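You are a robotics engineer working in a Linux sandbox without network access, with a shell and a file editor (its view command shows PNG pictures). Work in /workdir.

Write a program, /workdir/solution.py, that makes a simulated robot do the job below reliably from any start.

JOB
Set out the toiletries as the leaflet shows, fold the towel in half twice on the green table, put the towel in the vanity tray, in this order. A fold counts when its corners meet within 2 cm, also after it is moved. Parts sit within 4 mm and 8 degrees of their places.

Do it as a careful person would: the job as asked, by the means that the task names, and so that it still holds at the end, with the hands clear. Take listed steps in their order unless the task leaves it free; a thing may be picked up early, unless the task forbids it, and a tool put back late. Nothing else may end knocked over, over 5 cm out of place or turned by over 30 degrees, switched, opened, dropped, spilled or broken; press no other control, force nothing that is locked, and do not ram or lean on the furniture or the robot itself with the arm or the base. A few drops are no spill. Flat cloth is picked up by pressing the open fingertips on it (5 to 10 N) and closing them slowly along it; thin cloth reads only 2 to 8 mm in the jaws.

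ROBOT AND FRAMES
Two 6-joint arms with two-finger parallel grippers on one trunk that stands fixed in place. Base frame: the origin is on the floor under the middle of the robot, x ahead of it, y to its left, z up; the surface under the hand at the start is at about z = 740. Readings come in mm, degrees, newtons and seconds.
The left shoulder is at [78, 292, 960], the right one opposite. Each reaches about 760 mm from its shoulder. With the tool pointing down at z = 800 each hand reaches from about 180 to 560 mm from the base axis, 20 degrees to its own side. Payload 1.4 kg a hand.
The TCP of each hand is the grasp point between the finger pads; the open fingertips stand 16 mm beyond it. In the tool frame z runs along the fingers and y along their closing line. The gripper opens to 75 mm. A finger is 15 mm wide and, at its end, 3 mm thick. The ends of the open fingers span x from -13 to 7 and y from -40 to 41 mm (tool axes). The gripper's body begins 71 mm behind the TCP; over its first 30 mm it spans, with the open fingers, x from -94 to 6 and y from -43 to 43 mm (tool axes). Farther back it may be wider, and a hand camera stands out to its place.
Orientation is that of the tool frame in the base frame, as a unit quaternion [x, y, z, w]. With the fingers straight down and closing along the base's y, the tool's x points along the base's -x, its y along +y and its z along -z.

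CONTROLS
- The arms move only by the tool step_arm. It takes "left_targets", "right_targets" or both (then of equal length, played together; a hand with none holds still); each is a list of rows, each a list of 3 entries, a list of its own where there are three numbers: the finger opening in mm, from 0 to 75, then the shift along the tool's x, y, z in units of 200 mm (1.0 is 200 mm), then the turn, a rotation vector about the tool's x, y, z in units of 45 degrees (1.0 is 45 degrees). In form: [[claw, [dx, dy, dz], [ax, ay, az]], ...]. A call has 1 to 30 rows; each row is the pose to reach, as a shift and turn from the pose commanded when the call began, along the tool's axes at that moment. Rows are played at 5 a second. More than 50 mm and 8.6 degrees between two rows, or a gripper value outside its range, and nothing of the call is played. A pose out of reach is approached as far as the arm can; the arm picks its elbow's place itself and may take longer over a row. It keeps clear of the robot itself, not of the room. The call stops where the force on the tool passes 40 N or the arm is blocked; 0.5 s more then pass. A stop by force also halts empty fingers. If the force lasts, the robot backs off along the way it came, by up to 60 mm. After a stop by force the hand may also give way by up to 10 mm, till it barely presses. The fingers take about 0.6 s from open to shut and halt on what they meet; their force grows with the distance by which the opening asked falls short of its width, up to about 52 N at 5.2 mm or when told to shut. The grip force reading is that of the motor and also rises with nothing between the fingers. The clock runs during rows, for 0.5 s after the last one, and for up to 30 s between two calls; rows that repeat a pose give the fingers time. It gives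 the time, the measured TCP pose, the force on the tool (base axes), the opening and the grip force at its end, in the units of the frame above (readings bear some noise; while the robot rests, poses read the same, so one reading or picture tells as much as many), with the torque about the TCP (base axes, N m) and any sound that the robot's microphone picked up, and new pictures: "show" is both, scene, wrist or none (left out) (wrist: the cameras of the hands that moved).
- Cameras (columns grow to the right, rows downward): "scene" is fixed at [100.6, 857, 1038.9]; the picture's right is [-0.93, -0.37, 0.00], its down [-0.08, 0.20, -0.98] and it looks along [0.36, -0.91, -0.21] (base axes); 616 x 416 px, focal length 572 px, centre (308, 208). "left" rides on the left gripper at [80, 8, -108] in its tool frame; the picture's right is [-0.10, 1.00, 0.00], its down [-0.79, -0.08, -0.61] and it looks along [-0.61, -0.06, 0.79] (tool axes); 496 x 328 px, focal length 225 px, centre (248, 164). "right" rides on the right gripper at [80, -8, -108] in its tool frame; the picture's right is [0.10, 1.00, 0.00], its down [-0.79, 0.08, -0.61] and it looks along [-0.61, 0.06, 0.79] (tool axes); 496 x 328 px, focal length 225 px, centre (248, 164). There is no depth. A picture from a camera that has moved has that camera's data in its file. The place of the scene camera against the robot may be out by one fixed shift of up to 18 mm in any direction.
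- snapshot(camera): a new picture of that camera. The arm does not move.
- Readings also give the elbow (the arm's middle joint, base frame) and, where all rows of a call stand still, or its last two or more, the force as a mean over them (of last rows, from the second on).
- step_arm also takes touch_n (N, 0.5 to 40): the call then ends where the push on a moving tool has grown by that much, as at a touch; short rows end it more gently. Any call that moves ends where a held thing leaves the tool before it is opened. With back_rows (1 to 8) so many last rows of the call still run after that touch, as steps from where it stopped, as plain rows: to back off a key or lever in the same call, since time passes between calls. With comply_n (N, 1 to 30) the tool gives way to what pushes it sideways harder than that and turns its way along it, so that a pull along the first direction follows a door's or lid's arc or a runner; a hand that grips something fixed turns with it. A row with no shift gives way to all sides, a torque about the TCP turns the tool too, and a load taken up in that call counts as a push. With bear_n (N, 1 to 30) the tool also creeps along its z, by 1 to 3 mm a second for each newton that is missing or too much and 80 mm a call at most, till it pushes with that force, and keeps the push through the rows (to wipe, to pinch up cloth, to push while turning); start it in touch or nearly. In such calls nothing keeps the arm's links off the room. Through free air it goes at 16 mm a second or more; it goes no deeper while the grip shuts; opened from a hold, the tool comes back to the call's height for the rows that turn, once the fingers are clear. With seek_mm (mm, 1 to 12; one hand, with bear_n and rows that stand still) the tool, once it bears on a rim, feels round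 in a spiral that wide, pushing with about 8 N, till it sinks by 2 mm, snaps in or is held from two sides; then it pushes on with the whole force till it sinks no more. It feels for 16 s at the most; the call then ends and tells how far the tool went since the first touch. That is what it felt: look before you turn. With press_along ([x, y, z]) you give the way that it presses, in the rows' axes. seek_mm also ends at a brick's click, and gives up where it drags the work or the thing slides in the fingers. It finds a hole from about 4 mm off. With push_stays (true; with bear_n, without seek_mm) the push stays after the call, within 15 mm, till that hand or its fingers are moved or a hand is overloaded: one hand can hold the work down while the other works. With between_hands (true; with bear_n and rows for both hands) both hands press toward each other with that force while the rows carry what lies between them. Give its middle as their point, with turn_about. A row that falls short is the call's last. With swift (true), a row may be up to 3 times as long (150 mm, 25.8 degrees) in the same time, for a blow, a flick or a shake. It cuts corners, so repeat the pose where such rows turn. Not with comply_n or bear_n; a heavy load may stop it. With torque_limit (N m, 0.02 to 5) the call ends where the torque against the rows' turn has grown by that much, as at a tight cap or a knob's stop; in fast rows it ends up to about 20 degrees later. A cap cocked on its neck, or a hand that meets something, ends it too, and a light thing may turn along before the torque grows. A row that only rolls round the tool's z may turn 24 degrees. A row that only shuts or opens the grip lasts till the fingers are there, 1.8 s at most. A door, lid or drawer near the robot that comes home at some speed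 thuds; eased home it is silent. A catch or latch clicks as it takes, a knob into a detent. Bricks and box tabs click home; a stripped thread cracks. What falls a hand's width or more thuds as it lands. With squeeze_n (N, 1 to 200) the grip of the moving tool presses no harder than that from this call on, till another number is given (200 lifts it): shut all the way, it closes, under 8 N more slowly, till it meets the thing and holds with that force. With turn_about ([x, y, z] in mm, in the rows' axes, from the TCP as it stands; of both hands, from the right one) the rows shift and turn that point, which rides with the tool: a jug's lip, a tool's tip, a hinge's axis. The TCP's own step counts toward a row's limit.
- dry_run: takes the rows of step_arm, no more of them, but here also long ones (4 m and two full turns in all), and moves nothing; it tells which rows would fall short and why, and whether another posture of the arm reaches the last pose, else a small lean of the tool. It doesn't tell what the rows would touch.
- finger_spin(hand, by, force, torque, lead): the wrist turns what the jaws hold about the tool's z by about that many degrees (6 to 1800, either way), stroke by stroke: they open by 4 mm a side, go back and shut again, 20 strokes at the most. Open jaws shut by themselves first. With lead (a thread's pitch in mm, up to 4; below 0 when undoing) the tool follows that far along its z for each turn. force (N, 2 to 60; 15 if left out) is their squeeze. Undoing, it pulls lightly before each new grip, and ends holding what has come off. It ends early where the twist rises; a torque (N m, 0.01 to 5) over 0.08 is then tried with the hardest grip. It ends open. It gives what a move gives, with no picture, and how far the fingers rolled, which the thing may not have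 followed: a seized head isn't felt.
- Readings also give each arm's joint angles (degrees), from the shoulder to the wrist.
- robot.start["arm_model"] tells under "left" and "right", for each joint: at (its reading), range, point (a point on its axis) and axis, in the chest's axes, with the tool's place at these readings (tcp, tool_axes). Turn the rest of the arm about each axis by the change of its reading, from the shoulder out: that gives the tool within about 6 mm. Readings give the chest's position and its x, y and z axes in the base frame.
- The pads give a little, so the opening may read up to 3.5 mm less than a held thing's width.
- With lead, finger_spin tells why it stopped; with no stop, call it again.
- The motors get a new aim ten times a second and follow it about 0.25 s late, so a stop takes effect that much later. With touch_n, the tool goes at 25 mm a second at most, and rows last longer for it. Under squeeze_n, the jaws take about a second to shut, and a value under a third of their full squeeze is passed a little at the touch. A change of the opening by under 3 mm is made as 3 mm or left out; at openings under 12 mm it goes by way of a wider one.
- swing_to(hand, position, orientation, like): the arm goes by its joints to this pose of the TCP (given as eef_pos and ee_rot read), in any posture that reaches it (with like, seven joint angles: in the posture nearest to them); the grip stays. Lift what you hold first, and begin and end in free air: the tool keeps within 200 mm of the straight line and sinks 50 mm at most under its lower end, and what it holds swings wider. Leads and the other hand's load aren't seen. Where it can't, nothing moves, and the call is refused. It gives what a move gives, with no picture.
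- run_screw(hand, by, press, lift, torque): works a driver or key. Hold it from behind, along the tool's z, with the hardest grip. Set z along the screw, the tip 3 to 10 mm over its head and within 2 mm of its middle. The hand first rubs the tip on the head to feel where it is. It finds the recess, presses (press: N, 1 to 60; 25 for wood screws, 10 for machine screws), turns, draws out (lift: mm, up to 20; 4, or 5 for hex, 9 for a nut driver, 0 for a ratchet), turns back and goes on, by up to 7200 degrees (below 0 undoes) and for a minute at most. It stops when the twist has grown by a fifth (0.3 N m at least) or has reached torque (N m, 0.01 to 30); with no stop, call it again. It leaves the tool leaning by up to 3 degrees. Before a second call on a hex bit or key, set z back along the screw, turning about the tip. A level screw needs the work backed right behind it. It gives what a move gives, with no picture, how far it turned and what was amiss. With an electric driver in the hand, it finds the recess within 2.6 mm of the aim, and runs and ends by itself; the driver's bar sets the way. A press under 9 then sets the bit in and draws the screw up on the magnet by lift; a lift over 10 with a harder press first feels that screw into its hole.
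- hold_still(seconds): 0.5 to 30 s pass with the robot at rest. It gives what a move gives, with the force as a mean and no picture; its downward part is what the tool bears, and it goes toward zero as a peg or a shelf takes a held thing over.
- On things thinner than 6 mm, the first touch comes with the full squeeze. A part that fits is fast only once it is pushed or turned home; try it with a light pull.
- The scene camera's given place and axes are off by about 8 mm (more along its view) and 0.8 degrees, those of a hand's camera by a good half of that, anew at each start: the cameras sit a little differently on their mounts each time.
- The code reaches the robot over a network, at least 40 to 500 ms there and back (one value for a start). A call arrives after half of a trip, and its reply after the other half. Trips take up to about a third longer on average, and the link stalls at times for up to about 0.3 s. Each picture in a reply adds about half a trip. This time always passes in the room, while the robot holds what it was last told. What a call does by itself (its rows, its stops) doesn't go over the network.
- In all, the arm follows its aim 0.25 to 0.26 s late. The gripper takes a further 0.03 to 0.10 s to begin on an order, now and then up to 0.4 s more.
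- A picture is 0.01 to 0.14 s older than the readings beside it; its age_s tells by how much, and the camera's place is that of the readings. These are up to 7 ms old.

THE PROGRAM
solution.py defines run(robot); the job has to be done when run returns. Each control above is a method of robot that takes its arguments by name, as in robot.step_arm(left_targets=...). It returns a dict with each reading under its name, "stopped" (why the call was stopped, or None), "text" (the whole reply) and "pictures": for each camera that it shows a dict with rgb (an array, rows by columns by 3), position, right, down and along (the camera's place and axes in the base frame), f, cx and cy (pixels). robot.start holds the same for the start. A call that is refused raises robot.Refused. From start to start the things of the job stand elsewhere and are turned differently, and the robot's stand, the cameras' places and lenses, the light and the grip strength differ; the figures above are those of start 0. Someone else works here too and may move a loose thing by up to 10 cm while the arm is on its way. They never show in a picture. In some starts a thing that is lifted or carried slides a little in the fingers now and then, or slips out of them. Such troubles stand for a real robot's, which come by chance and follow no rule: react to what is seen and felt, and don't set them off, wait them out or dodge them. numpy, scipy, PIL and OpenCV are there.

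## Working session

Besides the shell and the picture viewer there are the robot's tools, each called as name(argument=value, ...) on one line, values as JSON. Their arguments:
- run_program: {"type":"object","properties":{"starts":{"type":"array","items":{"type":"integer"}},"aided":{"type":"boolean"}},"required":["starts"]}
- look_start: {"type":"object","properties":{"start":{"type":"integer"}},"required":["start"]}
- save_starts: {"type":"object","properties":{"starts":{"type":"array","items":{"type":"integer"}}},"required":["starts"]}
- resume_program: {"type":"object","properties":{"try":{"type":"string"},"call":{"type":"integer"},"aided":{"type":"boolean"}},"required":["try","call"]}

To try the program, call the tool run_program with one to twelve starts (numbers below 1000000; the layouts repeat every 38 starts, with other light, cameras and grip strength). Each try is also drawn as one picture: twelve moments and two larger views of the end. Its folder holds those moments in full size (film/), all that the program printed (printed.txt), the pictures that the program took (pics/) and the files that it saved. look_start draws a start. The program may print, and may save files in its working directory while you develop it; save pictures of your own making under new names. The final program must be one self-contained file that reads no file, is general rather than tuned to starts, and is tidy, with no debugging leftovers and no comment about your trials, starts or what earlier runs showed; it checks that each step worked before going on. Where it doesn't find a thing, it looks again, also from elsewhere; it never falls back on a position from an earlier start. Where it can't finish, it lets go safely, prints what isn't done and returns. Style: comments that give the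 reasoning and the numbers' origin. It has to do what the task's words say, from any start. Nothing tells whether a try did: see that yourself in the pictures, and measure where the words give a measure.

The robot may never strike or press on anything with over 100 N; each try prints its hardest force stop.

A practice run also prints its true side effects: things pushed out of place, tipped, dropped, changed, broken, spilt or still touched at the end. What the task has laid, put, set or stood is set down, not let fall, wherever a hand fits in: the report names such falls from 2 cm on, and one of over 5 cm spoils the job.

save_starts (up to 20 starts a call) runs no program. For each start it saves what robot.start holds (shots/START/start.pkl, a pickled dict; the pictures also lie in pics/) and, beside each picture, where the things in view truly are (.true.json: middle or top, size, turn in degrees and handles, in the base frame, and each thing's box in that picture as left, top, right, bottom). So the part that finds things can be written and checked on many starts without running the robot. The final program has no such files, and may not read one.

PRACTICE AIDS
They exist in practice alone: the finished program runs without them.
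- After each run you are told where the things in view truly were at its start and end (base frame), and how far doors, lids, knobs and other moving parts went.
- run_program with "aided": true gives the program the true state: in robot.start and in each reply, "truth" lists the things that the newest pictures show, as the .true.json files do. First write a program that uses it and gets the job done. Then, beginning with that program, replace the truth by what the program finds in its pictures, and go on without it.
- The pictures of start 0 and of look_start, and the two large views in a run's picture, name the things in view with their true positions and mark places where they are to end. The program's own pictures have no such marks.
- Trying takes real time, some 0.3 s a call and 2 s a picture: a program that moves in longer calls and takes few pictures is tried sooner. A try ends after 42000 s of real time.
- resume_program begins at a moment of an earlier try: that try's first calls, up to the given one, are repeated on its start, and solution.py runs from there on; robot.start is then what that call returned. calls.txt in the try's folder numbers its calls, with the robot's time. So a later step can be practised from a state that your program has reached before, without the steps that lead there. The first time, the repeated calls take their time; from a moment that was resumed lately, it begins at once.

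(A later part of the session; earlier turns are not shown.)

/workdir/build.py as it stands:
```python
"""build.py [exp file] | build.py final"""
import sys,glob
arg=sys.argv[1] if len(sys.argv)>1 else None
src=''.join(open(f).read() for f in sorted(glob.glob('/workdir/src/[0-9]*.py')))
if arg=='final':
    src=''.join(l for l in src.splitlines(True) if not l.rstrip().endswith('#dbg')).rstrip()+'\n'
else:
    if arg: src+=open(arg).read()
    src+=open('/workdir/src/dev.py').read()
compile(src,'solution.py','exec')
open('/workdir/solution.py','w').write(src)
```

View /workdir/runs/064_start231/film.png

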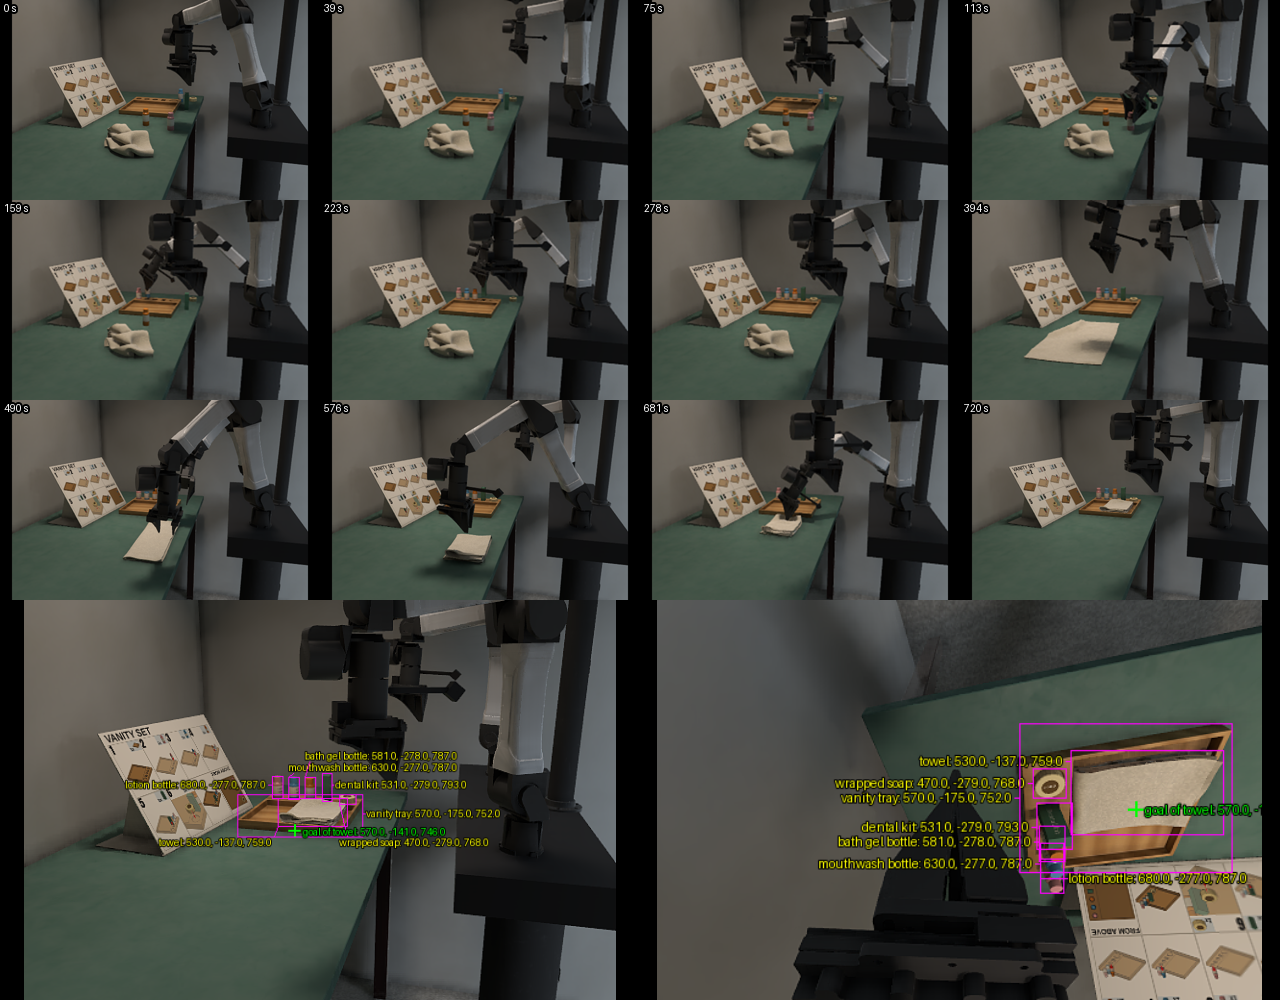

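```bash
cd /workdir && python3 build.py final && wc solution.py && sed -n 1,490p solution.py
```

```text
  2192  15481 120154 solution.py
"""Set out the toiletries, fold the towel twice and lay it in the vanity tray.

Lengths are in mm and angles in degrees, in the base frame unless said otherwise.
"""
from collections import namedtuple
from contextlib import suppress

import cv2
import numpy as np
from scipy import ndimage
from scipy.spatial.transform import Rotation

TABLE_Z = 740.0
UP = np.array([0.0, 0.0, 1.0])
OPEN = 75.0
TIP = 16.0  # the fingertips stand this far beyond the TCP


class Failure(Exception):
    """A step did not work."""


class Slipped(Failure):
    """The hand has lost what it held."""


# ---------------------------------------------------------------- geometry

def turn(degrees):
    """Rotation matrices for rotation vectors."""
    return Rotation.from_rotvec(np.radians(degrees)).as_matrix()


def turn_of(matrix):
    """Rotation vectors for rotation matrices."""
    return np.degrees(Rotation.from_matrix(matrix).as_rotvec())


def tool(yaw, pitch=0.0, roll=0.0):
    """Tool axes. With no pitch the fingers point down and the camera looks
    toward `yaw`; pitch swings the fingertips out that way."""
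    angles = np.stack(np.broadcast_arrays(yaw, -np.asarray(pitch), roll), -1)
    return Rotation.from_euler("ZYX", angles, degrees=True).as_matrix() @ np.diag([-1.0, 1.0, -1.0])


def align(a, b):
    """The smallest rotation that turns the unit vector a into b."""
    axis = np.cross(a, b)
    return turn(unit(axis) * np.degrees(np.arctan2(norm(axis), np.dot(a, b))))


def heading(yaw):
    """Level unit vectors."""
    yaw = np.radians(yaw)
    return np.stack([np.cos(yaw), np.sin(yaw), 0 * yaw], -1)


def bearing(v):
    return np.degrees(np.arctan2(v[..., 1], v[..., 0]))


def wrap(angle, period=360.0):
    return (angle + period / 2) % period - period / 2


def norm(v):
    return np.linalg.norm(v, axis=-1)


def unit(v):
    return v / (norm(v)[..., None] + 1e-9)


def at(xy, z):
    """The given points, moved to height z."""
    xy = np.asarray(xy, float)[..., :2]
    return np.concatenate([xy, np.broadcast_to(z, xy.shape[:-1])[..., None]], -1)


def grid(*axes):
    return np.stack(np.meshgrid(*axes, indexing="ij"), -1)


def between(rows, places):
    """Rows read off at fractional places."""
    return np.stack([np.interp(places, np.arange(len(rows)), column) for column in np.transpose(rows)], -1)


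def apply(R, v):
    """R @ v for stacks of matrices and vectors."""
    return np.einsum("...ij,...j->...i", R, v)


# ---------------------------------------------------------------- the arms

# A joint trails its command by this much, as friction holds it against its soft drive.
DRAG = np.array([0.26, 0.72, 0.55, 0.48, 0.38, 0.33])
# The drives' stiffness, N mm per degree.
STIFFNESS = np.array([1300.0, 1300.0, 1300.0, 250.0, 250.0, 250.0])
# Half the play between motor and link. Gravity takes it up in the three pitch joints.
PLAY = np.array([0.12, 0.0, 0.0, 0.0, 0.08, 0.0])
# Hand drawn in before its own shoulder, fingers down, high over the table.
PARKED = np.array([0.0, 2.0, 98.0, 80.0, 90.0, 0.0])
# What the arm's controller keeps the hand out of: a column under each shoulder, and the plate
# that both stand on (its upper front corner).
COLUMN_RADIUS, COLUMN_TOP, PLINTH = 70.0, 960.0, np.array([163.0, 425.0, 858.0])
# The corners of the open fingertips that stand highest in a hand picture (tool axes).
TIP_MARKS = np.array([[7.0, -39.25, 14.0], [7.0, 39.25, 14.0]])


class Arm:
    """Kinematics of one arm, as read and as calibrated, and its present state."""

    def __init__(self, name, start):
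        model, picture = start["arm_model"][name], start["pictures"][name]
        chest, axes = np.array(start["chest position"]), np.array(start["chest axes"])
        self.name = name
        self.joints = [i for i, axis in enumerate(model["axis"]) if np.any(axis)]
        self.q0 = np.array(model["at"])[self.joints]
        self.low, self.high = np.array(model["range"])[self.joints].T
        self.points = np.array(model["point"])[self.joints] @ axes + chest
        self.axes = unit(np.array(model["axis"])[self.joints] @ axes)
        self.p0 = np.array(model["tcp"]) @ axes + chest
        self.R0 = turn(turn_of((np.array(model["tool_axes"]) @ axes).T))
        self.eye = self.R0.T @ (picture["position"] - self.p0)
        self.eye_axes = self.R0.T @ camera_axes(picture)
        self.base = self.points[0]
        # Joint offsets (6), shift of the whole arm (3), the camera's turn (3) and shift (3) on its mount.
        self.errors = np.zeros(15)
        self.q = self.q0.copy()
        self.command = self.q0.copy()
        self.slack = np.zeros(6)
        self.gap = self.opening = OPEN  # as asked and as read
        self.force = np.zeros(3)
        self.white = table_colour(picture["rgb"])

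    def chain(self, q):
        """TCP, tool axes, joint points and joint axes for rows of joint angles."""
        q = np.atleast_2d(q)
        R, t, points, axes = np.tile(np.eye(3), (len(q), 1, 1)), 0.0, [], []
        for i in range(6):
            points.append(R @ self.points[i] + t)
            axes.append(R @ self.axes[i])
            R = R @ turn(np.outer(q[:, i] - self.q0[i], self.axes[i]))
            t = points[i] - R @ self.points[i]
        return R @ self.p0 + t, R @ self.R0, np.stack(points, 1), np.stack(axes, 1)

    def jacobian(self, q):
        """Shift of the TCP and turn of the tool per degree of each joint."""
        p, _, points, axes = self.chain(q)
        return np.concatenate([np.radians(np.cross(axes, p[:, None] - points)), axes], 2).transpose(0, 2, 1)

    def lean(self, q, way=-UP):
        """What to add to the commands for each newton that the hand is to press this way."""
        return np.degrees(way @ self.jacobian(q)[:, :3]) / STIFFNESS

    def give(self):
        """How far the hand yields to each newton from below."""
        return -self.jacobian(self.q)[0, 2] @ self.lean(self.q)[0]

    def pose(self, q=None):
        """Where the hand truly is at these motor angles (by default, now)."""
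        q = self.q + self.slack if q is None else q
        links = q + self.errors[:6]
        links[..., 1] += 0.25 * np.sin(np.radians(q[..., 1]))  # the arm bends as it leans out
        p, R = self.chain(links)[:2]
        p = p + self.errors[6:9]
        return (p, R) if q.ndim > 1 else (p[0], R[0])

    def mount(self):
        """The camera's true place and axes in the tool frame."""
        return self.eye + self.errors[12:], turn(self.errors[9:12]) @ self.eye_axes

    def camera(self, p, R):
        eye, axes = self.mount()
        return p + R @ eye, R @ axes

    def solve(self, p, R, seed=None, margin=2.0):
        """Motor angles that truly bring the hand to the poses, and whether they do."""
        single = np.ndim(p) == 1 and np.ndim(R) == 2
        n = max(len(np.atleast_2d(p)), R.size // 9)
        p, R = np.broadcast_to(p, (n, 3)), np.broadcast_to(R, (n, 3, 3))
        if seed is None:
            seed = np.tile([0.0, 25.0, 80.0, 50.0, 90.0, 0.0], (n, 1))
            azimuth = bearing(p + R @ [-44.0, 0.0, -167.0] - self.base)  # of the wrist's middle
            seed[:, 0] = self.axes[0, 2] * azimuth
            seed[:, 5] = self.axes[0, 2] * wrap(azimuth + 90 - bearing(R[:, :, 1]))
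        q, miss = self.converge(np.broadcast_to(seed, (n, 6)), p, R, 3.0, margin)
        reached = miss < 0.5
        if not reached.all():  # then the place matters more than the tilt
            q[~reached] = self.converge(q[~reached], p[~reached], R[~reached], 0.3, margin)[0]
        reached &= self.elbow_room(q) > 2 * margin
        return (q[0], reached[0]) if single else (q, reached)

    def elbow_room(self, q):
        """For rows of angles, how far the hand stays from the robot's own body."""
        (p, R), balls = self.chain(q)[:2], hand_balls(60.0)
        centres = p[:, None] + balls[:, :3] @ R.transpose(0, 2, 1)
        column = norm(at(centres - self.base, np.maximum(centres[..., 2] - COLUMN_TOP, 0))) - COLUMN_RADIUS
        plinth = norm(np.maximum(np.maximum(centres, centres * [1, -1, 1]) - PLINTH, 0))
        return (np.minimum(column, plinth) - balls[:, 3]).min(1)

    def converge(self, q, p, R, mm_per_degree, margin):
        """Damped Newton steps within the joints' ranges. Returns the angles and what they miss by."""
        weight = np.repeat([1, mm_per_degree], 3)
        low, high = self.low + margin, self.high - margin
        low[2] = 20 + margin  # the elbow is straight at 14 degrees
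        for _ in range(14):
            now_p, now_R = self.pose(q)
            miss = np.c_[p - now_p, turn_of(R @ now_R.transpose(0, 2, 1))] * weight
            if np.abs(miss).max() < 0.01:
                break
            J = self.jacobian(q + self.errors[:6]) * weight[:, None]
            for _ in range(2):  # the second time without the joints that push against their stops
                Jt = J.transpose(0, 2, 1)
                step = np.linalg.solve(Jt @ J + 0.02 * np.eye(6), Jt @ miss[..., None])[..., 0]
                J = J * ~(((q <= low) & (step < 0)) | ((q >= high) & (step > 0)))[:, None]
            q = np.clip(q + step / np.maximum(1, np.abs(step).max(1, keepdims=True) / 25), low, high)
        return np.array(q), norm(miss)

    def read(self, reply):
        """Take over a reply. Joints are read to 0.1 degrees, a millimetre at the
        hand; the finer reading of the TCP sharpens them."""
        q = np.array(reply[self.name + "_joint angles"])[self.joints]
        J = self.jacobian(q)[0, :3]
        miss = reply[self.name + "_eef_pos"] - self.chain(q)[0][0]
        self.follow(q + np.linalg.solve(J.T @ J + 10 * np.eye(6), J.T @ miss))
        self.opening = reply[self.name + "_finger_gap"]
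        self.force = np.array(reply[self.name + "_wrist_force"])

    def follow(self, q):
        self.slack = np.clip(self.slack - (q - self.q), -PLAY, PLAY)
        self.q = q


def hand_balls(gap):
    """Balls (x, y, z, radius in tool axes) that fill out the fingers, the gripper and its camera."""
    finger = [(0, 2, 10, 6), (0, 4, -5, 7), (-14, 4, -5, 7), (-3, 7, -24, 11), (-26, 7, -24, 11),
              (-8, 11, -50, 16), (-40, 10, -52, 16), (-78, 8, -62, 16)]
    balls = [(x, side * (gap / 2 + y), z, r) for x, y, z, r in finger for side in (-1, 1)]
    balls += [(x, y, -84, 22) for x in (-16, -44, -74) for y in (-24, 24)]
    balls += [(-44, 0, -130, 38), (-44, 0, -185, 38), (-100, 0, -185, 48),
              (10, 0, -120, 10), (35, 0, -120, 10), (60, 0, -120, 10), (88, 0, -118, 17)]
    return np.array(balls, float)


class Body:
    """Moves the arms and takes their pictures."""

    def __init__(self, robot):
        self.robot = robot
        self.left, self.right = self.arms = [Arm(name, robot.start) for name in ("left", "right")]

    def call(self, control, **arguments):
        reply = getattr(self.robot, control)(**arguments)
        for arm in self.arms:
            arm.read(reply)
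        return reply

    def anchor(self, arm):
        """Rows count from the commanded pose, which no reading gives. Command the present pose
        outright, so that it is known from here on."""
        p, R = self.chain_pose(arm)
        like = np.zeros(7)
        like[arm.joints] = arm.command = arm.q.copy()
        try:
            self.call("swing_to", hand=arm.name, position=p.tolist(),
                      orientation=Rotation.from_matrix(R).as_quat().tolist(), like=like.tolist())
        except self.robot.Refused:
            pass  # the reading is then the best guess

    @staticmethod
    def chain_pose(arm):
        p, R = arm.chain(arm.q)[:2]
        return p[0], R[0]

    def play(self, tracks, **options):
        """Send rows of commanded joint angles and openings, {arm: (angles, gaps)}."""
        tracks, before = split_long_rows(tracks), {arm: arm.gap for arm in tracks}
        while all(len(gaps) for _, gaps in tracks.values()):
            rows, count = {}, 30
            for arm, (angles, gaps) in tracks.items():
                p, R = arm.chain(np.r_[[arm.command], angles[:count]])[:2]
                shifts, turns = (p[1:] - p[0]) @ R[0] / 200, turn_of(R[0].T @ R[1:]) / 45
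                rows[arm] = [[float(np.clip(g, 0, OPEN)), s.tolist(), t.tolist()] for g, s, t in zip(gaps, shifts, turns)]
                # Far from the call's first pose, a small turn is a long step of the rotation vector.
                count = min([len(turns), *np.flatnonzero(norm(np.diff(turns, axis=0)) > 8.4 / 45) + 1])
            reply = self.call("step_arm", **{arm.name + "_targets": rows[arm][:count] for arm in rows}, **options)
            for arm, (angles, gaps) in tracks.items():
                arm.command, arm.gap = angles[count - 1], rows[arm][count - 1][0]
                tracks[arm] = angles[count:], gaps[count:]
            if reply["stopped"]:
                for arm in tracks:
                    self.anchor(arm)
                    if before[arm] > 0:  # the fingers have halted too
                        arm.gap = arm.opening
                raise (Slipped if "left the tool" in reply["stopped"] else Failure)(reply["stopped"])
            for arm in tracks:
                if arm.name + " hand out of reach" in reply["text"]:
                    short = norm(arm.pose(arm.command)[0] - arm.pose()[0])
                    self.anchor(arm)
                    if short > 15:
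                        raise Failure("the %s arm did not get to its goal" % arm.name)

    def track(self, tracks, press=0.0, way=-UP, **options):
        """Lead the joints along rows of angles, commanding each ahead by its drag and by what it takes to press (N)."""
        commands = {}
        for arm, (angles, gaps) in tracks.items():
            lead, leads = np.clip(arm.command - arm.q, -DRAG, DRAG), []
            for q in angles:
                lead = np.clip(lead + 12 * (q - arm.q), -DRAG, DRAG)
                leads.append(lead)
                arm.follow(q)
            commands[arm] = (angles + leads + press * arm.lean(angles, way), gaps)
        self.play(commands, **options)

    def move_all(self, paths, speed=150.0, **options):
        """Move hands together in straight lines through {arm: [(p, R) or (p, R, gap), ...]}."""
        knots, spans = {}, 1e-3
        for arm, path in paths.items():
            p, R = (np.array([now] + [knot[i] for knot in path]) for i, now in enumerate(arm.pose()))
            gaps = [arm.gap]
            for knot in path:
                gaps.append(knot[2] if len(knot) > 2 else gaps[-1])
            turns = turn_of(R[1:] @ R[:-1].transpose(0, 2, 1))
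            knots[arm] = p, R, turns, gaps
            spans = np.maximum(spans, np.maximum(norm(np.diff(p, axis=0)) / speed, norm(turns) / 30))
        share = timing(spans)
        leg = np.minimum(share.astype(int), len(spans) - 1)
        part = (share - leg)[:, None]
        tracks = {}
        for arm, (p, R, turns, gaps) in knots.items():
            angles, reached = arm.solve(p[leg] + part * (p[leg + 1] - p[leg]), turn(part * turns[leg]) @ R[leg], arm.q)
            tracks[arm] = angles, np.interp(share, np.arange(len(gaps)), gaps)
        self.track(tracks, **options)

    def move(self, arm, *path, **options):
        self.move_all({arm: path}, **options)

    def swing(self, goals, speed=190.0):
        """Move by the joints to {arm: angles}, or through rows of them. That stays in reach all the way."""
        stops, spans = {arm: np.vstack([arm.q, q]) for arm, q in goals.items()}, 1e-3
        for arm, q in stops.items():
            p, R = arm.pose(between(q, np.linspace(0, len(q) - 1, 10 * len(q) - 9)))
            steps = np.maximum(norm(np.diff(p, axis=0)) / speed, norm(turn_of(R[1:] @ R[:-1].transpose(0, 2, 1))) / 32)
            spans = np.maximum(spans, 10 * steps.reshape(-1, 10).max(1))
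        self.track({arm: (between(q, timing(spans)), arm.gap) for arm, q in stops.items()})

    def nudge(self, arm, tip, goal):
        """A small step of a point of the tool toward a goal. Any joint that turns back sticks and then jumps, so
        only the shoulder and the wrist are used: on the way down they keep their direction."""
        (p, R), J, fine = arm.pose(), arm.jacobian(arm.q)[0], [1, 3, 4]
        step, lead = np.zeros(6), arm.command - arm.q
        step[fine] = np.linalg.solve((J[:3] + np.radians(np.cross(J[3:].T, R @ tip)).T)[:, fine], goal - p - R @ tip)
        pull = np.sign(step) * np.clip(np.sign(step) * lead, 0.7 * DRAG, 1.3 * DRAG)
        lead = np.where(np.abs(step) > 0.09, step + pull, np.clip(lead, -0.5 * DRAG, 0.5 * DRAG))
        self.play({arm: ((arm.q + lead)[None], arm.gap)})
        p, R = arm.pose()
        return p + R @ tip

    def lower(self, arm, tip, goal):
        """Let a point of the tool down to a goal, in steps so short that the soft arm presses with 3 N at most.
        Returns where the point has got to."""
        step = np.clip(2.5 * arm.give(), 4, 9)
        halts, point = 0, arm.pose()[0] + arm.pose()[1] @ tip
        while halts < 2 and point[2] > goal[2] + 0.5:
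            before, point = point, self.nudge(arm, tip, at(goal, max(point[2] - step, goal[2] - 2.5)))
            halts += point[2] > before[2] - 1.2
        return point

    def grip(self, arm, gap, rows=1, press=0.0, **options):
        """Work the fingers, over that many rows, with the arm at rest or first made to press down (N)."""
        gaps = np.r_[[arm.gap] * (2 if press else 0), np.linspace(arm.gap, gap, rows + 1)[1:]]
        leans = np.outer(np.linspace(0.7, 1, len(gaps)), press * arm.lean(arm.q))
        self.play({arm: (arm.command + leans, gaps)}, **options)

    def lift_hands(self):
        for arm in self.arms:
            p, R = arm.pose()
            if p[2] < TABLE_Z + 90:
                with suppress(Failure):  # then it has risen as far as it can
                    self.move(arm, (at(p, TABLE_Z + 130), R), speed=100)

    def look(self, arm):
        self.call("hold_still", seconds=0.5)  # a picture is older than its pose, so the arm must be at rest
        return View(arm, self.robot.snapshot(camera=arm.name)["pictures"][arm.name])


def split_long_rows(tracks):
    """Put in rows wherever a step would come near the limit of 50 mm and 8.6 degrees."""
    rows, parts = {}, 1
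    for arm, (angles, gaps) in tracks.items():
        rows[arm] = np.c_[np.r_[[arm.command], angles], np.r_[arm.gap, np.broadcast_to(gaps, len(angles))]]
        p, R = arm.chain(rows[arm][:, :6])[:2]
        sizes = np.maximum(norm(np.diff(p, axis=0)) / 48, norm(turn_of(R[1:] @ R[:-1].transpose(0, 2, 1))) / 7.6)
        parts = np.maximum(parts, np.ceil(sizes).astype(int))
    for arm, r in rows.items():
        rows[arm] = np.concatenate([np.linspace(a, b, n + 1)[1:] for a, b, n in zip(r, r[1:], parts)])
    return {arm: (r[:, :6], r[:, 6]) for arm, r in rows.items()}


def timing(spans):
    """How far along legs of these durations (s) each row is, easing in and out over two rows."""
    ends = np.r_[0, np.cumsum(spans)]
    steps = np.convolve(np.ones(int(np.ceil(5 * ends[-1]))), [1, 2, 1])
    return np.interp(np.cumsum(steps) / steps.sum() * ends[-1], ends, np.arange(len(ends)))


# ---------------------------------------------------------------- pictures

def camera_axes(picture):
    return turn(turn_of(np.c_[picture["right"], picture["down"], picture["along"]]))


def log_colour(rgb):
    """log(red / green) and log(blue / green): these hardly change in a shadow."""
    logs = np.log(cv2.GaussianBlur(rgb.astype(np.float32), (0, 0), 0.8) + 3)
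    return logs[..., 0] - logs[..., 1], logs[..., 2] - logs[..., 1]


def table_colour(rgb):
    """The table's colour in one camera. All colours are measured against it,
    which takes out the cast of that camera and of the light."""
    red, blue = log_colour(rgb)
    green = (red + blue < -0.18) & (red < 0.04) & (red > -0.4) & (blue > -0.45) & (rgb[..., 1] > 45)
    return np.array([np.median(red[green]), np.median(blue[green])]) if green.any() else np.array([-0.19, -0.17])


class View:
    """One hand picture with the calibrated pose of its camera."""

    def __init__(self, arm, picture):
        self.arm, self.opening = arm, arm.opening
        self.f, self.middle = picture["f"], np.array([picture["cx"], picture["cy"]]) - 0.5
        self.size = np.array(picture["rgb"].shape[1::-1])
        self.rgb = picture["rgb"] * np.exp([-arm.white[0], 0, -arm.white[1]]).astype(np.float32)
        self.light = self.rgb.mean(2)
        self.red, self.blue = log_colour(self.rgb)
        # The picture's own pose is given more finely than the joint readings.
        R = camera_axes(picture) @ arm.eye_axes.T
        read_p, read_R = arm.chain(arm.q)[:2]
        miss = np.r_[picture["position"] - R @ arm.eye - read_p[0], turn_of(R @ read_R[0].T)]
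        self.q = arm.q + np.linalg.solve(arm.jacobian(arm.q)[0], miss) + arm.slack
        self.place()

    def place(self):
        """Work out the camera's pose and what its own hand hides, by the present calibration."""
        self.eye, self.axes = self.arm.camera(*self.arm.pose(self.q))
        finger = np.array([(7, 0, 15), (7, 3, 15), (-6, 0, 16), (6, 24, -60), (6, 28, -72), (6, 19, -45),
                           (6, 0, -72), (-94, 0, -58), (-94, 24, -72)], float)
        parts = [(finger + [0, self.opening / 2, 0]) * [1, side, 1] for side in (-1, 1)]
        parts.append(grid([-94.0, 6.0], [-45.0, 45.0], [-100.0, -63.0]).reshape(-1, 3))
        hand = np.zeros(self.light.shape, np.uint8)
        for part in parts:
            cv2.fillConvexPoly(hand, cv2.convexHull(np.rint(self.project(part, *self.arm.mount())).astype(np.int32)), 1)
        self.free = cv2.dilate(hand, np.ones((5, 5), np.uint8)) == 0

    def project(self, points, eye=None, axes=None):
        local = (points - self.eye) @ self.axes if eye is None else (points - eye) @ axes
        return local[..., :2] / np.maximum(local[..., 2:], 1) * self.f + self.middle

    def rays(self, pixels):
        return at((pixels - self.middle) / self.f, 1.0) @ self.axes.T

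    def hit(self, pixels, z):
        """Where the pixels' rays meet the level z."""
        rays = self.rays(pixels)
        return self.eye + rays * ((z - self.eye[2]) / np.minimum(rays[..., 2:], -1e-3))

    def sample(self, image, points):
        """What an image of this view shows at points in the room (0 outside the picture)."""
        return pick(image, self.project(points))

    def table(self, darkest=14):
        return self.free & (self.red < 0.11) & (self.red + self.blue < 0.16) & (self.light > darkest)

    def wood(self):
        return self.free & (self.red > 0.37) & (self.blue < -0.08)


def pick(image, pixels):
    columns, rows = np.reshape(pixels, (-1, 2)).T
    return ndimage.map_coordinates(np.asarray(image, np.float32), [rows, columns], order=1).reshape(pixels.shape[:-1])


def strongest(slopes, offsets):
    """For each row of slopes across an edge: where it peaks, to a fraction of a step, and how high."""
    rows, i = np.arange(len(slopes)), slopes[:, 1:-1].argmax(1) + 1
    before, peak, after = slopes[rows, i - 1], slopes[rows, i], slopes[rows, i + 1]
    fraction = np.clip(0.5 * (before - after) / (before - 2 * peak + after - 1e-9), -0.5, 0.5)
```

```bash
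cd /workdir && sed -n 491,975p solution.py
```

```text
    proper = (peak >= np.maximum(before, after)) & (np.minimum(before, after) > 0)
    return offsets[i] + fraction * (offsets[1] - offsets[0]), peak * proper


# ---------------------------------------------------------------- the tray

# The tray's own frame: origin on the floor under its middle, x along the row of wells from the soap's
# toward the bottles', y from that row toward the towel's compartment. Sizes as measured on the tray.
TRAY_HALF = np.array([138.0, 142.0])
TRAY_TOP = TABLE_Z + 24
TRAY_FLOOR = TABLE_Z + 6
BAY_MIDDLE, BAY_HALF = np.array([0.0, 34.0]), np.array([130.0, 100.0])
WELL_Y = -104.0
ROUND_WELLS = [(110.0, 16.4), (60.0, 16.4), (10.0, 16.4), (-100.0, 24.6)]  # x, radius
SQUARE_WELL_X, SQUARE_WELL_HALF = -40.0, np.array([12.3, 18.3])
SEATS = np.array([[x, WELL_Y, TRAY_TOP - depth] for x, depth in ((110, 16), (60, 16), (10, 16), (-40, 16), (-100, 6))])
BEVEL = 0.7  # rims are rounded, so their dark side shows this much wider


class Tray:
    """Where the tray stands."""

    def __init__(self, x, y, yaw):
        self.origin, self.yaw, self.axes = np.array([x, y, 0.0]), yaw, turn(yaw * UP)
        self.filled = []  # seats that are taken

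    def to_room(self, points):
        return np.asarray(points) @ self.axes.T + self.origin

    def to_own(self, points):
        return (points - self.origin) @ self.axes

    def ground(self, point):
        """The height on which a thing stands here."""
        own = self.to_own(point)[:2]
        for seat in SEATS:
            if norm(own - seat[:2]) < 8:
                return seat[2]
        if (np.abs(own - BAY_MIDDLE) < BAY_HALF).all():
            return TRAY_FLOOR
        return TRAY_TOP if (np.abs(own) < TRAY_HALF).all() else TABLE_Z


def tray_edges(eye, rough, filled):
    """Points on the tray's edges that show well from `eye` (tray frame), the level direction toward their
    brighter or wooden side, and whether they stand against the table. The light comes from above, so
    tops are bright and walls dark. Left out are walls seen nearly edge-on, which blur two edges, and
    whatever lies in the shade of a filled well."""
    points, sides, outer = [], [], []

    def add(xy, side, z, shows, outline=False):
        for seat in filled:
            shows = shows & (norm(xy - seat[:2]) > 30)
        points.append(at(xy, z)[shows])
        sides.append(at(side, 0.0)[shows])
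        outer.append(np.full(shows.sum(), outline))

    def facing(xy, normal):
        return ((eye[:2] - xy) * normal).sum(1) / (eye[2] - TRAY_TOP)

    def rectangle(middle, half, count):
        normal = np.repeat([[1, 0], [0, 1], [-1, 0], [0, -1]], count, 0)
        along = np.tile(np.linspace(-1, 1, count + 2)[1:-1], 4)[:, None] * normal[:, ::-1]
        return middle + (normal + along) * half, normal

    xy, out = rectangle(0, TRAY_HALF, 28)
    add(xy, -out, TRAY_TOP, facing(xy, out) < -0.02, True)
    add(xy, -out, TABLE_Z, facing(xy, out) > (-0.02 if rough else 0.3), True)
    if rough:  # from far off, only the outline cannot be mistaken for another edge
        return np.concatenate(points), np.concatenate(sides), np.concatenate(outer)
    add(xy, -out, TRAY_TOP, facing(xy, out) > 0.3)
    for middle, half, count in ((BAY_MIDDLE, BAY_HALF, 24), ([SQUARE_WELL_X, WELL_Y], SQUARE_WELL_HALF, 4)):
        xy, out = rectangle(middle, half + BEVEL, count)
        add(xy, out, TRAY_TOP, facing(xy, -out) > 0.25)
    out = heading(np.arange(0, 360, 18))[:, :2]
    for x, radius in ROUND_WELLS:
        xy = [x, WELL_Y] + (radius + BEVEL) * out
        add(xy, out, TRAY_TOP, (facing(xy, -out) > 0.25) | (radius < 20))  # the deep wells are dark all round
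    return np.concatenate(points), np.concatenate(sides), np.concatenate(outer)


class TrayFit:
    """The camera's pose in the tray's frame, found by laying the tray's edges on those of a picture."""

    def __init__(self, view, tray, near=False, trust=0.05):
        self.view = view
        eye, axes = tray.to_own(view.eye), tray.axes.T @ view.axes
        warmth = view.rgb[..., 0] - view.rgb[..., 1]

        def camera(x):  # turns are in fifths of a degree, about a millimetre on the table
            return eye + x[:3], turn(x[3:6] / 5) @ axes

        x = np.zeros(7)
        for reach in (20, 12, 8, 6, 4, 2.5, 2)[2 * near:]:  # pixels within which an edge is sought
            points, sides, outer = tray_edges(camera(x)[0], reach > 10, tray.filled)
            pixels = view.project(points, *camera(x))
            along = unit(view.project(points + np.cross(sides, UP), *camera(x)) - pixels)
            across = view.project(points + sides, *camera(x)) - pixels
            across = unit(across - along * (across * along).sum(1, keepdims=True))
            offsets = np.arange(-reach - 3, reach + 3.1, 0.5)
            lines = pixels[:, None] + offsets[:, None] * across[:, None]
            values = np.where(outer[:, None], pick(warmth, lines), pick(view.light, lines))
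            slopes = ndimage.gaussian_filter1d(values, 1.5, axis=1, order=1)[:, 5:-5]
            red, free = pick(view.red, lines), pick(view.free, lines) > 0.9
            beyond = np.where(outer[:, None], red[:, :-10] < 0.17, red[:, :-10] > 0.3)
            found, height = strongest(slopes * (beyond & (red[:, 10:] > 0.3) & free[:, 10:] & free[:, :-10]),
                                      offsets[5:-5])
            seen = height > 0.8
            points, across, inner = points[seen], across[seen], ~outer[seen]
            edge = pixels[seen] + found[seen, None] * across

            def misses(x):  # blur moves a light-to-dark edge toward the dark, by about 0.3 px
                miss = ((view.project(points, *camera(x)) - edge) * across).sum(1) + inner * (x[6] - 0.3)
                return np.r_[miss, trust * x[:6], 3 * x[6]]

            x, J, miss = robust_fit(misses, x, len(points), max(reach / 6, 0.4))
        self.eye, self.axes = camera(x)
        self.spread = 0.4 ** 2 * np.linalg.inv(J.T @ J)[:6, :6]
        agree = np.abs(miss) < 0.7
        wells = (np.abs(points[:, 1] - WELL_Y) < 28) & (np.abs(points[:, 0]) < 130)
        self.count, self.wells = agree.sum(), (agree & wells).sum()
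        self.fair = self.count + 5 > 0.2 * free.all(1).sum()  # enough where a load hides much of the tray
        self.good = self.count > max(50, 0.7 * len(agree)) and self.wells > max(16, 0.6 * wells.sum())

    def to_room(self, points):
        """Where points of the tray lie as this camera, and so its hand, must reckon them."""
        return self.view.eye + (points - self.eye) @ self.axes @ self.view.axes.T

    def tray(self):
        """Where the tray stands if the view's own pose is right."""
        R = self.view.axes @ self.axes.T
        middle = self.view.hit(self.view.project(TRAY_TOP * UP, self.eye, self.axes), TRAY_TOP)
        return Tray(middle[0], middle[1], bearing(R[:, 0]))


def robust_fit(misses, x, count, scale, rounds=5):
    """Gauss-Newton steps in which the first `count` misses weigh less the farther they exceed `scale`."""
    for _ in range(rounds):
        miss = misses(x)
        weight = np.ones(len(miss))
        weight[:count] = (1 + (miss[:count] / scale) ** 2) ** -0.5
        J = np.array([misses(x + 0.01 * step) - miss for step in np.eye(len(x))]).T / 0.01 * weight[:, None]
        x = x - np.linalg.lstsq(J, miss * weight, rcond=None)[0]
    return x, J, misses(x)[:count]


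def spot_tray(view):
    """The best place for a tray-sized square of wood with green around it, and its score (1 is perfect)."""
    cells = grid(np.arange(100, 950, 8.0), np.arange(-750, 750, 8.0))
    wood, table = (view.sample(image, at(cells, TRAY_TOP - 8)) for image in (view.wood(), view.table()))
    around = at(grid(*[np.arange(-272, 273, 8.0)] * 2), 0.0)
    best = []
    for yaw in range(-45, 45, 5):
        out = np.abs(around @ turn(yaw * UP)).max(2)
        inside, ring = (out < 140).astype(np.float32), ((out > 140) & (out < 190)).astype(np.float32)
        score = (cv2.filter2D(wood, -1, inside - ring, borderType=cv2.BORDER_CONSTANT)
                 + cv2.filter2D(table, -1, 0.5 * ring - inside, borderType=cv2.BORDER_CONSTANT))
        best.append((score.max() / (inside + 0.5 * ring).sum(), *cells.reshape(-1, 2)[score.argmax()], yaw))
    return max(best)


def find_tray(view):
    """Fit the tray with no guess. Its outline is nearly square, so the wells tell which way it faces."""
    score, x, y, yaw = spot_tray(view)
    if score < 0.2:
        return None
    fit = max((TrayFit(view, Tray(x, y, yaw + quarter)) for quarter in (0, 90, 180, -90)), key=lambda f: f.wells)
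    return fit if fit.good else None


# ---------------------------------------------------------------- calibration

# Likely sizes of Arm.errors: the wrist's joints are read worst.
ERROR_SIZES = np.array([0.6, 0.8, 0.8, 3, 3, 3, 10, 6, 6, 0.4, 0.4, 0.4, 5, 5, 5])


def fingertip_pixels(views):
    """The open fingers are the only thing that stays put and dark in all of a hand's pictures."""
    mean = np.mean([view.rgb.max(2) for view in views], 0)
    arm, tips = views[0].arm, []
    for column, row in views[0].project(TIP_MARKS, arm.eye, arm.eye_axes).astype(int):
        window = mean[row - 30:row + 35, column - 35:column + 35]
        dark = cv2.resize(window, None, fx=4, fy=4) < (np.percentile(window, 2) + np.percentile(window, 60)) / 2
        labels = ndimage.label(dark)[0]
        rows, columns = np.nonzero(labels == np.bincount(labels[-1], minlength=2)[1:].argmax() + 1)
        if not len(rows):
            raise Failure("the fingers do not show in the %s camera" % arm.name)
        tips.append([column - 35.5 + (columns[rows < rows.min() + 10].mean() + 0.5) / 4, row - 30.5 + rows.min() / 4])
    return np.array(tips)


def adjust(tray, fits, tips):
    """Choose the arms' errors and the tray's place that best explain all fits and fingertip pixels."""
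    arms = list(dict.fromkeys(fit.view.arm for fit in fits))
    own = {arm: [fit for fit in fits if fit.view.arm is arm] for arm in arms}
    # What the model leaves unexplained: about 0.4 mm and 0.08 degrees a view.
    weights = {arm: np.array([np.linalg.inv(np.linalg.cholesky(fit.spread + 0.4 ** 2 * np.eye(6))) for fit in own[arm]])
               for arm in arms}

    def misses(x):
        place, seen, rest = Tray(*x[:3]), [], []
        for arm, errors in zip(arms, x[3:].reshape(-1, 15)):
            arm.errors = errors
            eyes, axes = arm.camera(*arm.pose(np.array([fit.view.q for fit in own[arm]])))
            turns = turn_of(place.axes.T @ axes @ np.array([fit.axes.T for fit in own[arm]]))
            seen.append(apply(weights[arm], np.c_[place.to_own(eyes) - [fit.eye for fit in own[arm]], 5 * turns]))
            rest.append(errors / ERROR_SIZES)
            if arm in tips:
                rest.append((own[arm][0].view.project(TIP_MARKS, *arm.mount()) - tips[arm]).ravel() / 0.4)
        return np.concatenate([np.concatenate(seen).ravel()] + rest)

    x = np.concatenate([[*tray.origin[:2], tray.yaw]] + [arm.errors for arm in arms])
    for scale in (30, 3):
        x, _, miss = robust_fit(misses, x, 6 * len(fits), scale, rounds=4)
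    for fit in fits:
        fit.view.place()
    return Tray(*x[:3])


def calibration_postures(view, tray, count):
    """Postures of the view's arm that show the tray and between them tell most about the arm's errors."""
    arm = view.arm
    q = np.random.default_rng(0).uniform([-40, -5, 45, 20, 55, -85], [40, 55, 125, 84, 125, 85], (12000, 6))
    q[:, 0] += arm.axes[0, 2] * bearing(tray.origin - arm.base)
    p, R = arm.pose(q)
    balls = hand_balls(OPEN)
    room = p[:, None] + balls[:, :3] @ R.transpose(0, 2, 1)
    own = tray.to_own(room)
    # The room is not mapped yet: stay high, short of the leaflet, near the tray and off the other arm.
    safe = ((room[..., 2] - balls[:, 3] > 885) & (own[..., 0] < 110) & (own[..., 1] - balls[:, 3] > -260)
            & (room[..., 0] > 190) & (room[..., 1] * np.sign(arm.base[1]) > -130)).all(1)
    marks = tray.to_room(at(grid([-120, -40, 40, 120], [-130, -80, 30, 130]).reshape(-1, 2), TRAY_TOP))

    def pixels(q):
        eyes, axes = arm.camera(*arm.pose(q))
        return view.project(marks, eyes[:, None], axes)

    q = q[safe]
    shown = pick(view.free, pixels(q))
    keep = shown.mean(1) >= min(0.75, np.sort(shown.mean(1))[-60:].min(initial=1))
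    q, shown = q[keep], shown[keep]
    errors, before, slopes = arm.errors, pixels(q), []
    for step in np.diag(0.1 * ERROR_SIZES):
        arm.errors = errors + step
        slopes.append((10 * (pixels(q) - before) * shown[..., None]).reshape(len(q), -1))
    arm.errors = errors
    gains = np.einsum("ink,jnk->nij", slopes, slopes)
    known, chosen = np.eye(15), []
    for _ in range(min(count, len(q))):
        worth = np.linalg.slogdet(known + gains)[1]
        worth[chosen] = -np.inf
        chosen.append(worth.argmax())
        known = known + gains[chosen[-1]]
    return sorted(q[chosen], key=lambda angles: angles[5])


def calibrate(body):
    """Find the tray and use it as the gauge for both arms. Returns it and the views taken."""
    views, first = [], None
    for arm in body.arms:
        body.anchor(arm)
    for left, right in ((25, 25), (0, 45), (50, 5), (-25, 20)):
        body.swing({body.left: PARKED + [left, 0, 0, 0, 0, 0], body.right: PARKED + [right, 0, 0, 0, 0, 0]})
        views += [body.look(arm) for arm in body.arms]
        first = max(filter(None, map(find_tray, views[-2:])), key=lambda fit: fit.wells, default=None)
        if first and first.wells > 35:
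            break
    else:
        raise Failure("the vanity tray was not found")
    fits, tips = [first], {}
    tray = adjust(first.tray(), fits, tips)
    for arm in sorted(body.arms, key=lambda arm: arm is not first.view.arm):
        own = [view for view in views if view.arm is arm]
        for q in calibration_postures(own[0], tray, 7):
            body.swing({other: q if other is arm else PARKED for other in body.arms})
            own.append(body.look(arm))
            views.append(own[-1])
            fit = TrayFit(own[-1], tray)
            fit = fit if fit.good else find_tray(own[-1])
            if fit and abs(wrap(fit.tray().yaw - tray.yaw)) < 30:
                fits.append(fit)
                tray = adjust(tray, fits, tips)
        if sum(fit.view.arm is arm for fit in fits) < 3:
            raise Failure("the %s camera could not measure the tray" % arm.name)
        tips[arm] = fingertip_pixels(own)
        tray = adjust(tray, fits, tips)
    for view in views:
        view.place()
    return tray, views


# ---------------------------------------------------------------- the room

CRUISE = 900.0  # a hand at this height passes over everything on the table but the leaflet
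NO_LOAD = np.zeros((0, 4))


class Chart:
    """A grid of square cells on the level, for maps."""

    def __init__(self, low, high, step):
        self.low, self.step = np.array(low[:2], float), step
        self.cells = grid(np.arange(low[0], high[0], step), np.arange(low[1], high[1], step))

    def read(self, image, points):
        return pick(image, ((points[..., :2] - self.low) / self.step)[..., ::-1])

    def hull(self, mask):
        corners = cv2.convexHull(np.argwhere(mask)[:, ::-1].astype(np.int32))
        return cv2.fillConvexPoly(np.zeros(mask.shape, np.uint8), corners, 1) > 0

    def depth(self, mask):
        """How far each cell lies inside the mask; below zero outside."""
        return (ndimage.distance_transform_edt(mask) - ndimage.distance_transform_edt(~mask)
                + np.where(mask, -0.5, 0.5)) * self.step


def largest(mask):
    labels = ndimage.label(mask)[0]
    return labels == np.bincount(labels.ravel(), minlength=2)[1:].argmax() + 1


class Room:
    """Where the table is, what stands on it, and how the hands get about without meeting anything."""

    def __init__(self, body, tray, views):
        self.body, self.tray = body, tray
        self.chart = Chart([-400, -850], [1300, 1300], 5.0)
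        self.green = self.seen = 0
        self.things = {}  # name: balls (x, y, z, radius)
        self.add(views)
        for arm in body.arms:  # look on toward the table's ends, as far as the way is known to be free
            for swung in (-20, -45, -70, -95):
                q = PARKED + [swung, 0, 0, 0, 0, 0]
                p, R = arm.pose(q)
                if self.clearance(arm, p, R) < 20 or self.chart.read(self.table, p - 250 * R[:, 0]) < 0:
                    break
                body.swing({arm: q})
                views.append(body.look(arm))
                self.add(views[-1:])

    def add(self, views):
        chart, cells = self.chart, at(self.chart.cells, TABLE_Z)
        for view in views:
            green = ndimage.binary_opening(view.table() & (np.hypot(view.red, view.blue) < 0.12), iterations=2)
            self.green = self.green + (view.sample(green, cells) > 0.5)
            self.seen = self.seen + (view.sample(view.free, cells) > 0.5)
        own = self.tray.to_own(cells)[..., :2]
        tray = (np.abs(own) < TRAY_HALF + 4).all(-1)
        top = largest((self.green > 0) | tray)
        top = chart.hull(top & (self.green >= np.maximum(2, 0.8 * self.seen)))
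        # Behind the tray, whatever hides the table is the leaflet's stand. Beyond the table there may be
        # walls, except on the robot's side.
        stand = top & (own[..., 0] > TRAY_HALF[0] + 4) & (self.green < np.maximum(1, 0.25 * self.seen))
        stand = ndimage.binary_opening(stand, np.ones((9, 9)))
        shoulders = np.min([norm(chart.cells - arm.base[:2]) for arm in self.body.arms], 0) < 130
        self.air, self.stand = chart.depth(chart.hull(top | shoulders)), chart.depth(stand)
        self.table = chart.depth(top & ~stand)
        self.place_tray(self.tray)

    def place_tray(self, tray):
        beside = (np.abs(tray.to_own(at(self.chart.cells, 0.0))[..., :2]) > TRAY_HALF + 4).any(-1)
        for balls in self.things.values():  # what is in the tray goes along with it
            if self.tray.ground(balls[0, :3]) > TABLE_Z:
                balls[:, :3] = tray.to_room(self.tray.to_own(balls[:, :3]))
        self.tray, self.bare = tray, self.chart.depth((self.table > 0) & beside)

    def tray_astray(self, views):
        """Whether the views show table where the tray should be, or wood beside it."""
        ring = heading(np.arange(0, 360, 3.0))[:, :2]
        ring /= np.abs(ring).max(1, keepdims=True)
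        inside, outside = (self.tray.to_room(at(ring * (TRAY_HALF + more), TABLE_Z + 12)) for more in (-8, 22))
        return any(view.sample(view.table(), inside).sum() + view.sample(view.wood(), outside).sum() > 14 for view in views)

    def look_at_tray(self):
        """The tray is loose. Take over a new place for it if a picture fits that clearly better. Returns the views."""
        tray, fits, views = self.tray, [], self.look(self.tray.to_room([-65, -45, TRAY_TOP]))
        for view in views:
            _, x, y, yaw = spot_tray(view)
            guess = Tray(x, y, tray.yaw + wrap(yaw - tray.yaw, 90))
            guess.filled = tray.filled
            fits += [TrayFit(view, tray, True, 0.3), TrayFit(view, guess, False, 0.3)]
        shifts = [norm(fit.tray().to_room(SEATS) - tray.to_room(SEATS)).max() for fit in fits]
        shift, fit = max(zip(shifts, fits), key=lambda pair: pair[1].count * (1.4 if pair[0] < 6 else 1))
        if shift >= 6 and fit.count > 60:
            self.place_tray(fit.tray())
        return views

    def clearance(self, arm, p, R, gap=OPEN, ignore=(), load=NO_LOAD):
        """For each pose, how far the hand and its load stay from everything. The fingers may touch table and tray."""
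        balls = np.r_[hand_balls(gap), load]
        centres, radii = p[..., None, :] + balls[:, :3] @ np.swapaxes(R, -1, -2), balls[:, 3]
        beside = norm(np.maximum(np.abs(self.tray.to_own(centres)) - [*TRAY_HALF, TRAY_TOP], 0))
        ground = np.minimum(beside, centres[..., 2] - TABLE_Z)
        stand = -self.chart.read(self.stand, centres - 0.4 * (centres[..., 2:] - TABLE_Z) * self.tray.axes[:, 0])  # it leans back
        room = np.minimum.reduce([self.chart.read(self.air, centres), stand, np.where(radii > 12, ground, np.inf)])
        other = placed_balls(self.body.left if arm is self.body.right else self.body.right)
        return (np.minimum(room, self.distance(centres, ignore, arms=other)) - radii).min(-1)

    def distance(self, points, ignore, **more):
        """From each point to the nearest of the things."""
        balls = np.concatenate([NO_LOAD] + [b for name, b in dict(self.things, **more).items() if name not in ignore])
        return (norm(points[..., None, :] - balls[:, :3]) - balls[:, 3]).min(-1, initial=np.inf)

    def best_pose(self, arm, p, R, cost, gap=OPEN, ignore=(), margin=8.0, elbow=0.0):
        """The index of the cheapest of these poses that is clear and in reach with the elbow bent so far, or None."""
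        p = np.broadcast_to(p, (len(R), 3))
        order = np.argsort(cost)
        for some in np.array_split(order, len(order) // 60 + 1):
            some = some[self.clearance(arm, p[some], R[some], gap, ignore) > margin]
            if len(some):
                q, reached = arm.solve(p[some], R[some], margin=5.0)
                for index in some[reached & (q[:, 2] > elbow)]:
                    return index
        return None

    def travel(self, arm, p, R, heights=(CRUISE, CRUISE + 60), **what):
        """Go to a pose: up, across at the lowest of the heights at which the way is clear, and down."""
        here, goal = arm.pose(), arm.solve(p, R)[0]
        far = norm((here[0] - p)[:2]) > 30 or norm(turn_of(here[1].T @ R)) > 20
        for height in heights:
            ends = [arm.solve(at(place, height), axes, q)[0] if far and place[2] < height else q
                    for place, axes, q in ((*here, arm.q), (p, R, goal))]
            way = np.linspace(*ends, 30)[2:-2]
            if self.clearance(arm, *arm.pose(way), arm.gap, **what).min() > 8 and arm.elbow_room(way).min() > 4:
                break
        if norm(arm.pose(ends[0])[0] - here[0]) > 8:
            self.body.move(arm, arm.pose(ends[0]))
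        self.body.swing({arm: np.array([ends[1], goal])})

    def look_at(self, arm, point, distance, side=0.0):
        """Take a picture of a point from as steeply above as the arm reaches, `side` degrees to the left of that."""
        yaw, pitch, lean, share = grid(np.arange(-45, 46, 15), np.arange(-15, 61, 5), [0, 0.5, 1],
                                       [0.8, 0.9, 1, 1.2]).reshape(-1, 4).T
        R = tool(bearing(point - arm.base) + yaw, pitch, -side * lean)
        # The line of sight through the middle of the strip that the fingers leave free: 17 degrees off the tool's z.
        p = point - apply(R, arm.mount()[0] + distance * share[:, None] * [-0.29, 0.0, 0.96])
        cost = np.abs(pitch + 12) + 0.7 * np.abs(yaw) + 80 * np.abs(share - 1) + (2 * abs(side) + 1) * (1 - lean)
        best = self.best_pose(arm, p, R, cost + 1e3 * (p[:, 2] < TABLE_Z + 60), arm.gap, margin=15.0)
        if best is None:
            return None
        self.travel(arm, p[best], R[best])
        return self.body.look(arm)

    def look_over(self, view, spots, needs):
        """Take another picture like this one, from the posture that shows the most needed of these spots steeply."""
        arm = view.arm
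        q = grid(np.arange(-100, 71, 14), [-25, -5, 15, 35], [45, 65, 85, 105], [50, 66, 82], [65, 90, 115],
                 np.arange(-105, 106, 35)).reshape(-1, 6).astype(float)
        p, R = arm.pose(q)
        eye, axes = arm.camera(p, R)
        shown = pick(ndimage.binary_erosion(view.free, iterations=8), view.project(spots, eye[:, None], axes)) > 0.9
        worth = (shown * unit(eye[:, None] - spots)[..., 2] / np.maximum(norm(eye[:, None] - spots), 300) ** 0.5) @ needs
        best = self.best_pose(arm, p, R, -worth * (p[:, 2] > TABLE_Z + 100) * (norm(eye - view.eye) > 100), arm.gap, margin=15.0)
        self.travel(arm, p[best], R[best])
        return self.body.look(arm)

    def nearer_arm(self, spot):
        return min(self.body.arms, key=lambda arm: norm(arm.base - spot))

    def look(self, spot):
        """Two pictures of a spot, from either side, by the nearer hand."""
        arm = self.nearer_arm(spot)
        self.make_way(arm)
        if arm.gap:  # shut fingers hide least
            self.body.move(arm, (at(arm.pose()[0], max(CRUISE, arm.pose()[0][2])), arm.pose()[1]))
            self.body.grip(arm, 0)
        return list(filter(None, (self.look_at(arm, spot, 340, side) for side in (-15, 15))))

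    def make_way(self, arm):
        self.park(*[other for other in self.body.arms if other is not arm])

    def park(self, *arms):
        """Draw the hands in, swung as far to their own sides as there is room."""
        for arm in arms:
            q = PARKED + np.outer(np.arange(-30, 21, 5), [1, 0, 0, 0, 0, 0])
            p, R = arm.pose(q)
            best = np.minimum(self.clearance(arm, p, R), 30).argmax()
            if np.abs(arm.q - q[best]).max() > 3:
                self.travel(arm, p[best], R[best])


def placed_balls(arm):
    """Balls that fill out a hand and its forearm where they are now."""
    (p, R), joints, balls = arm.pose(), arm.chain(arm.q)[2][0], hand_balls(arm.gap)
```

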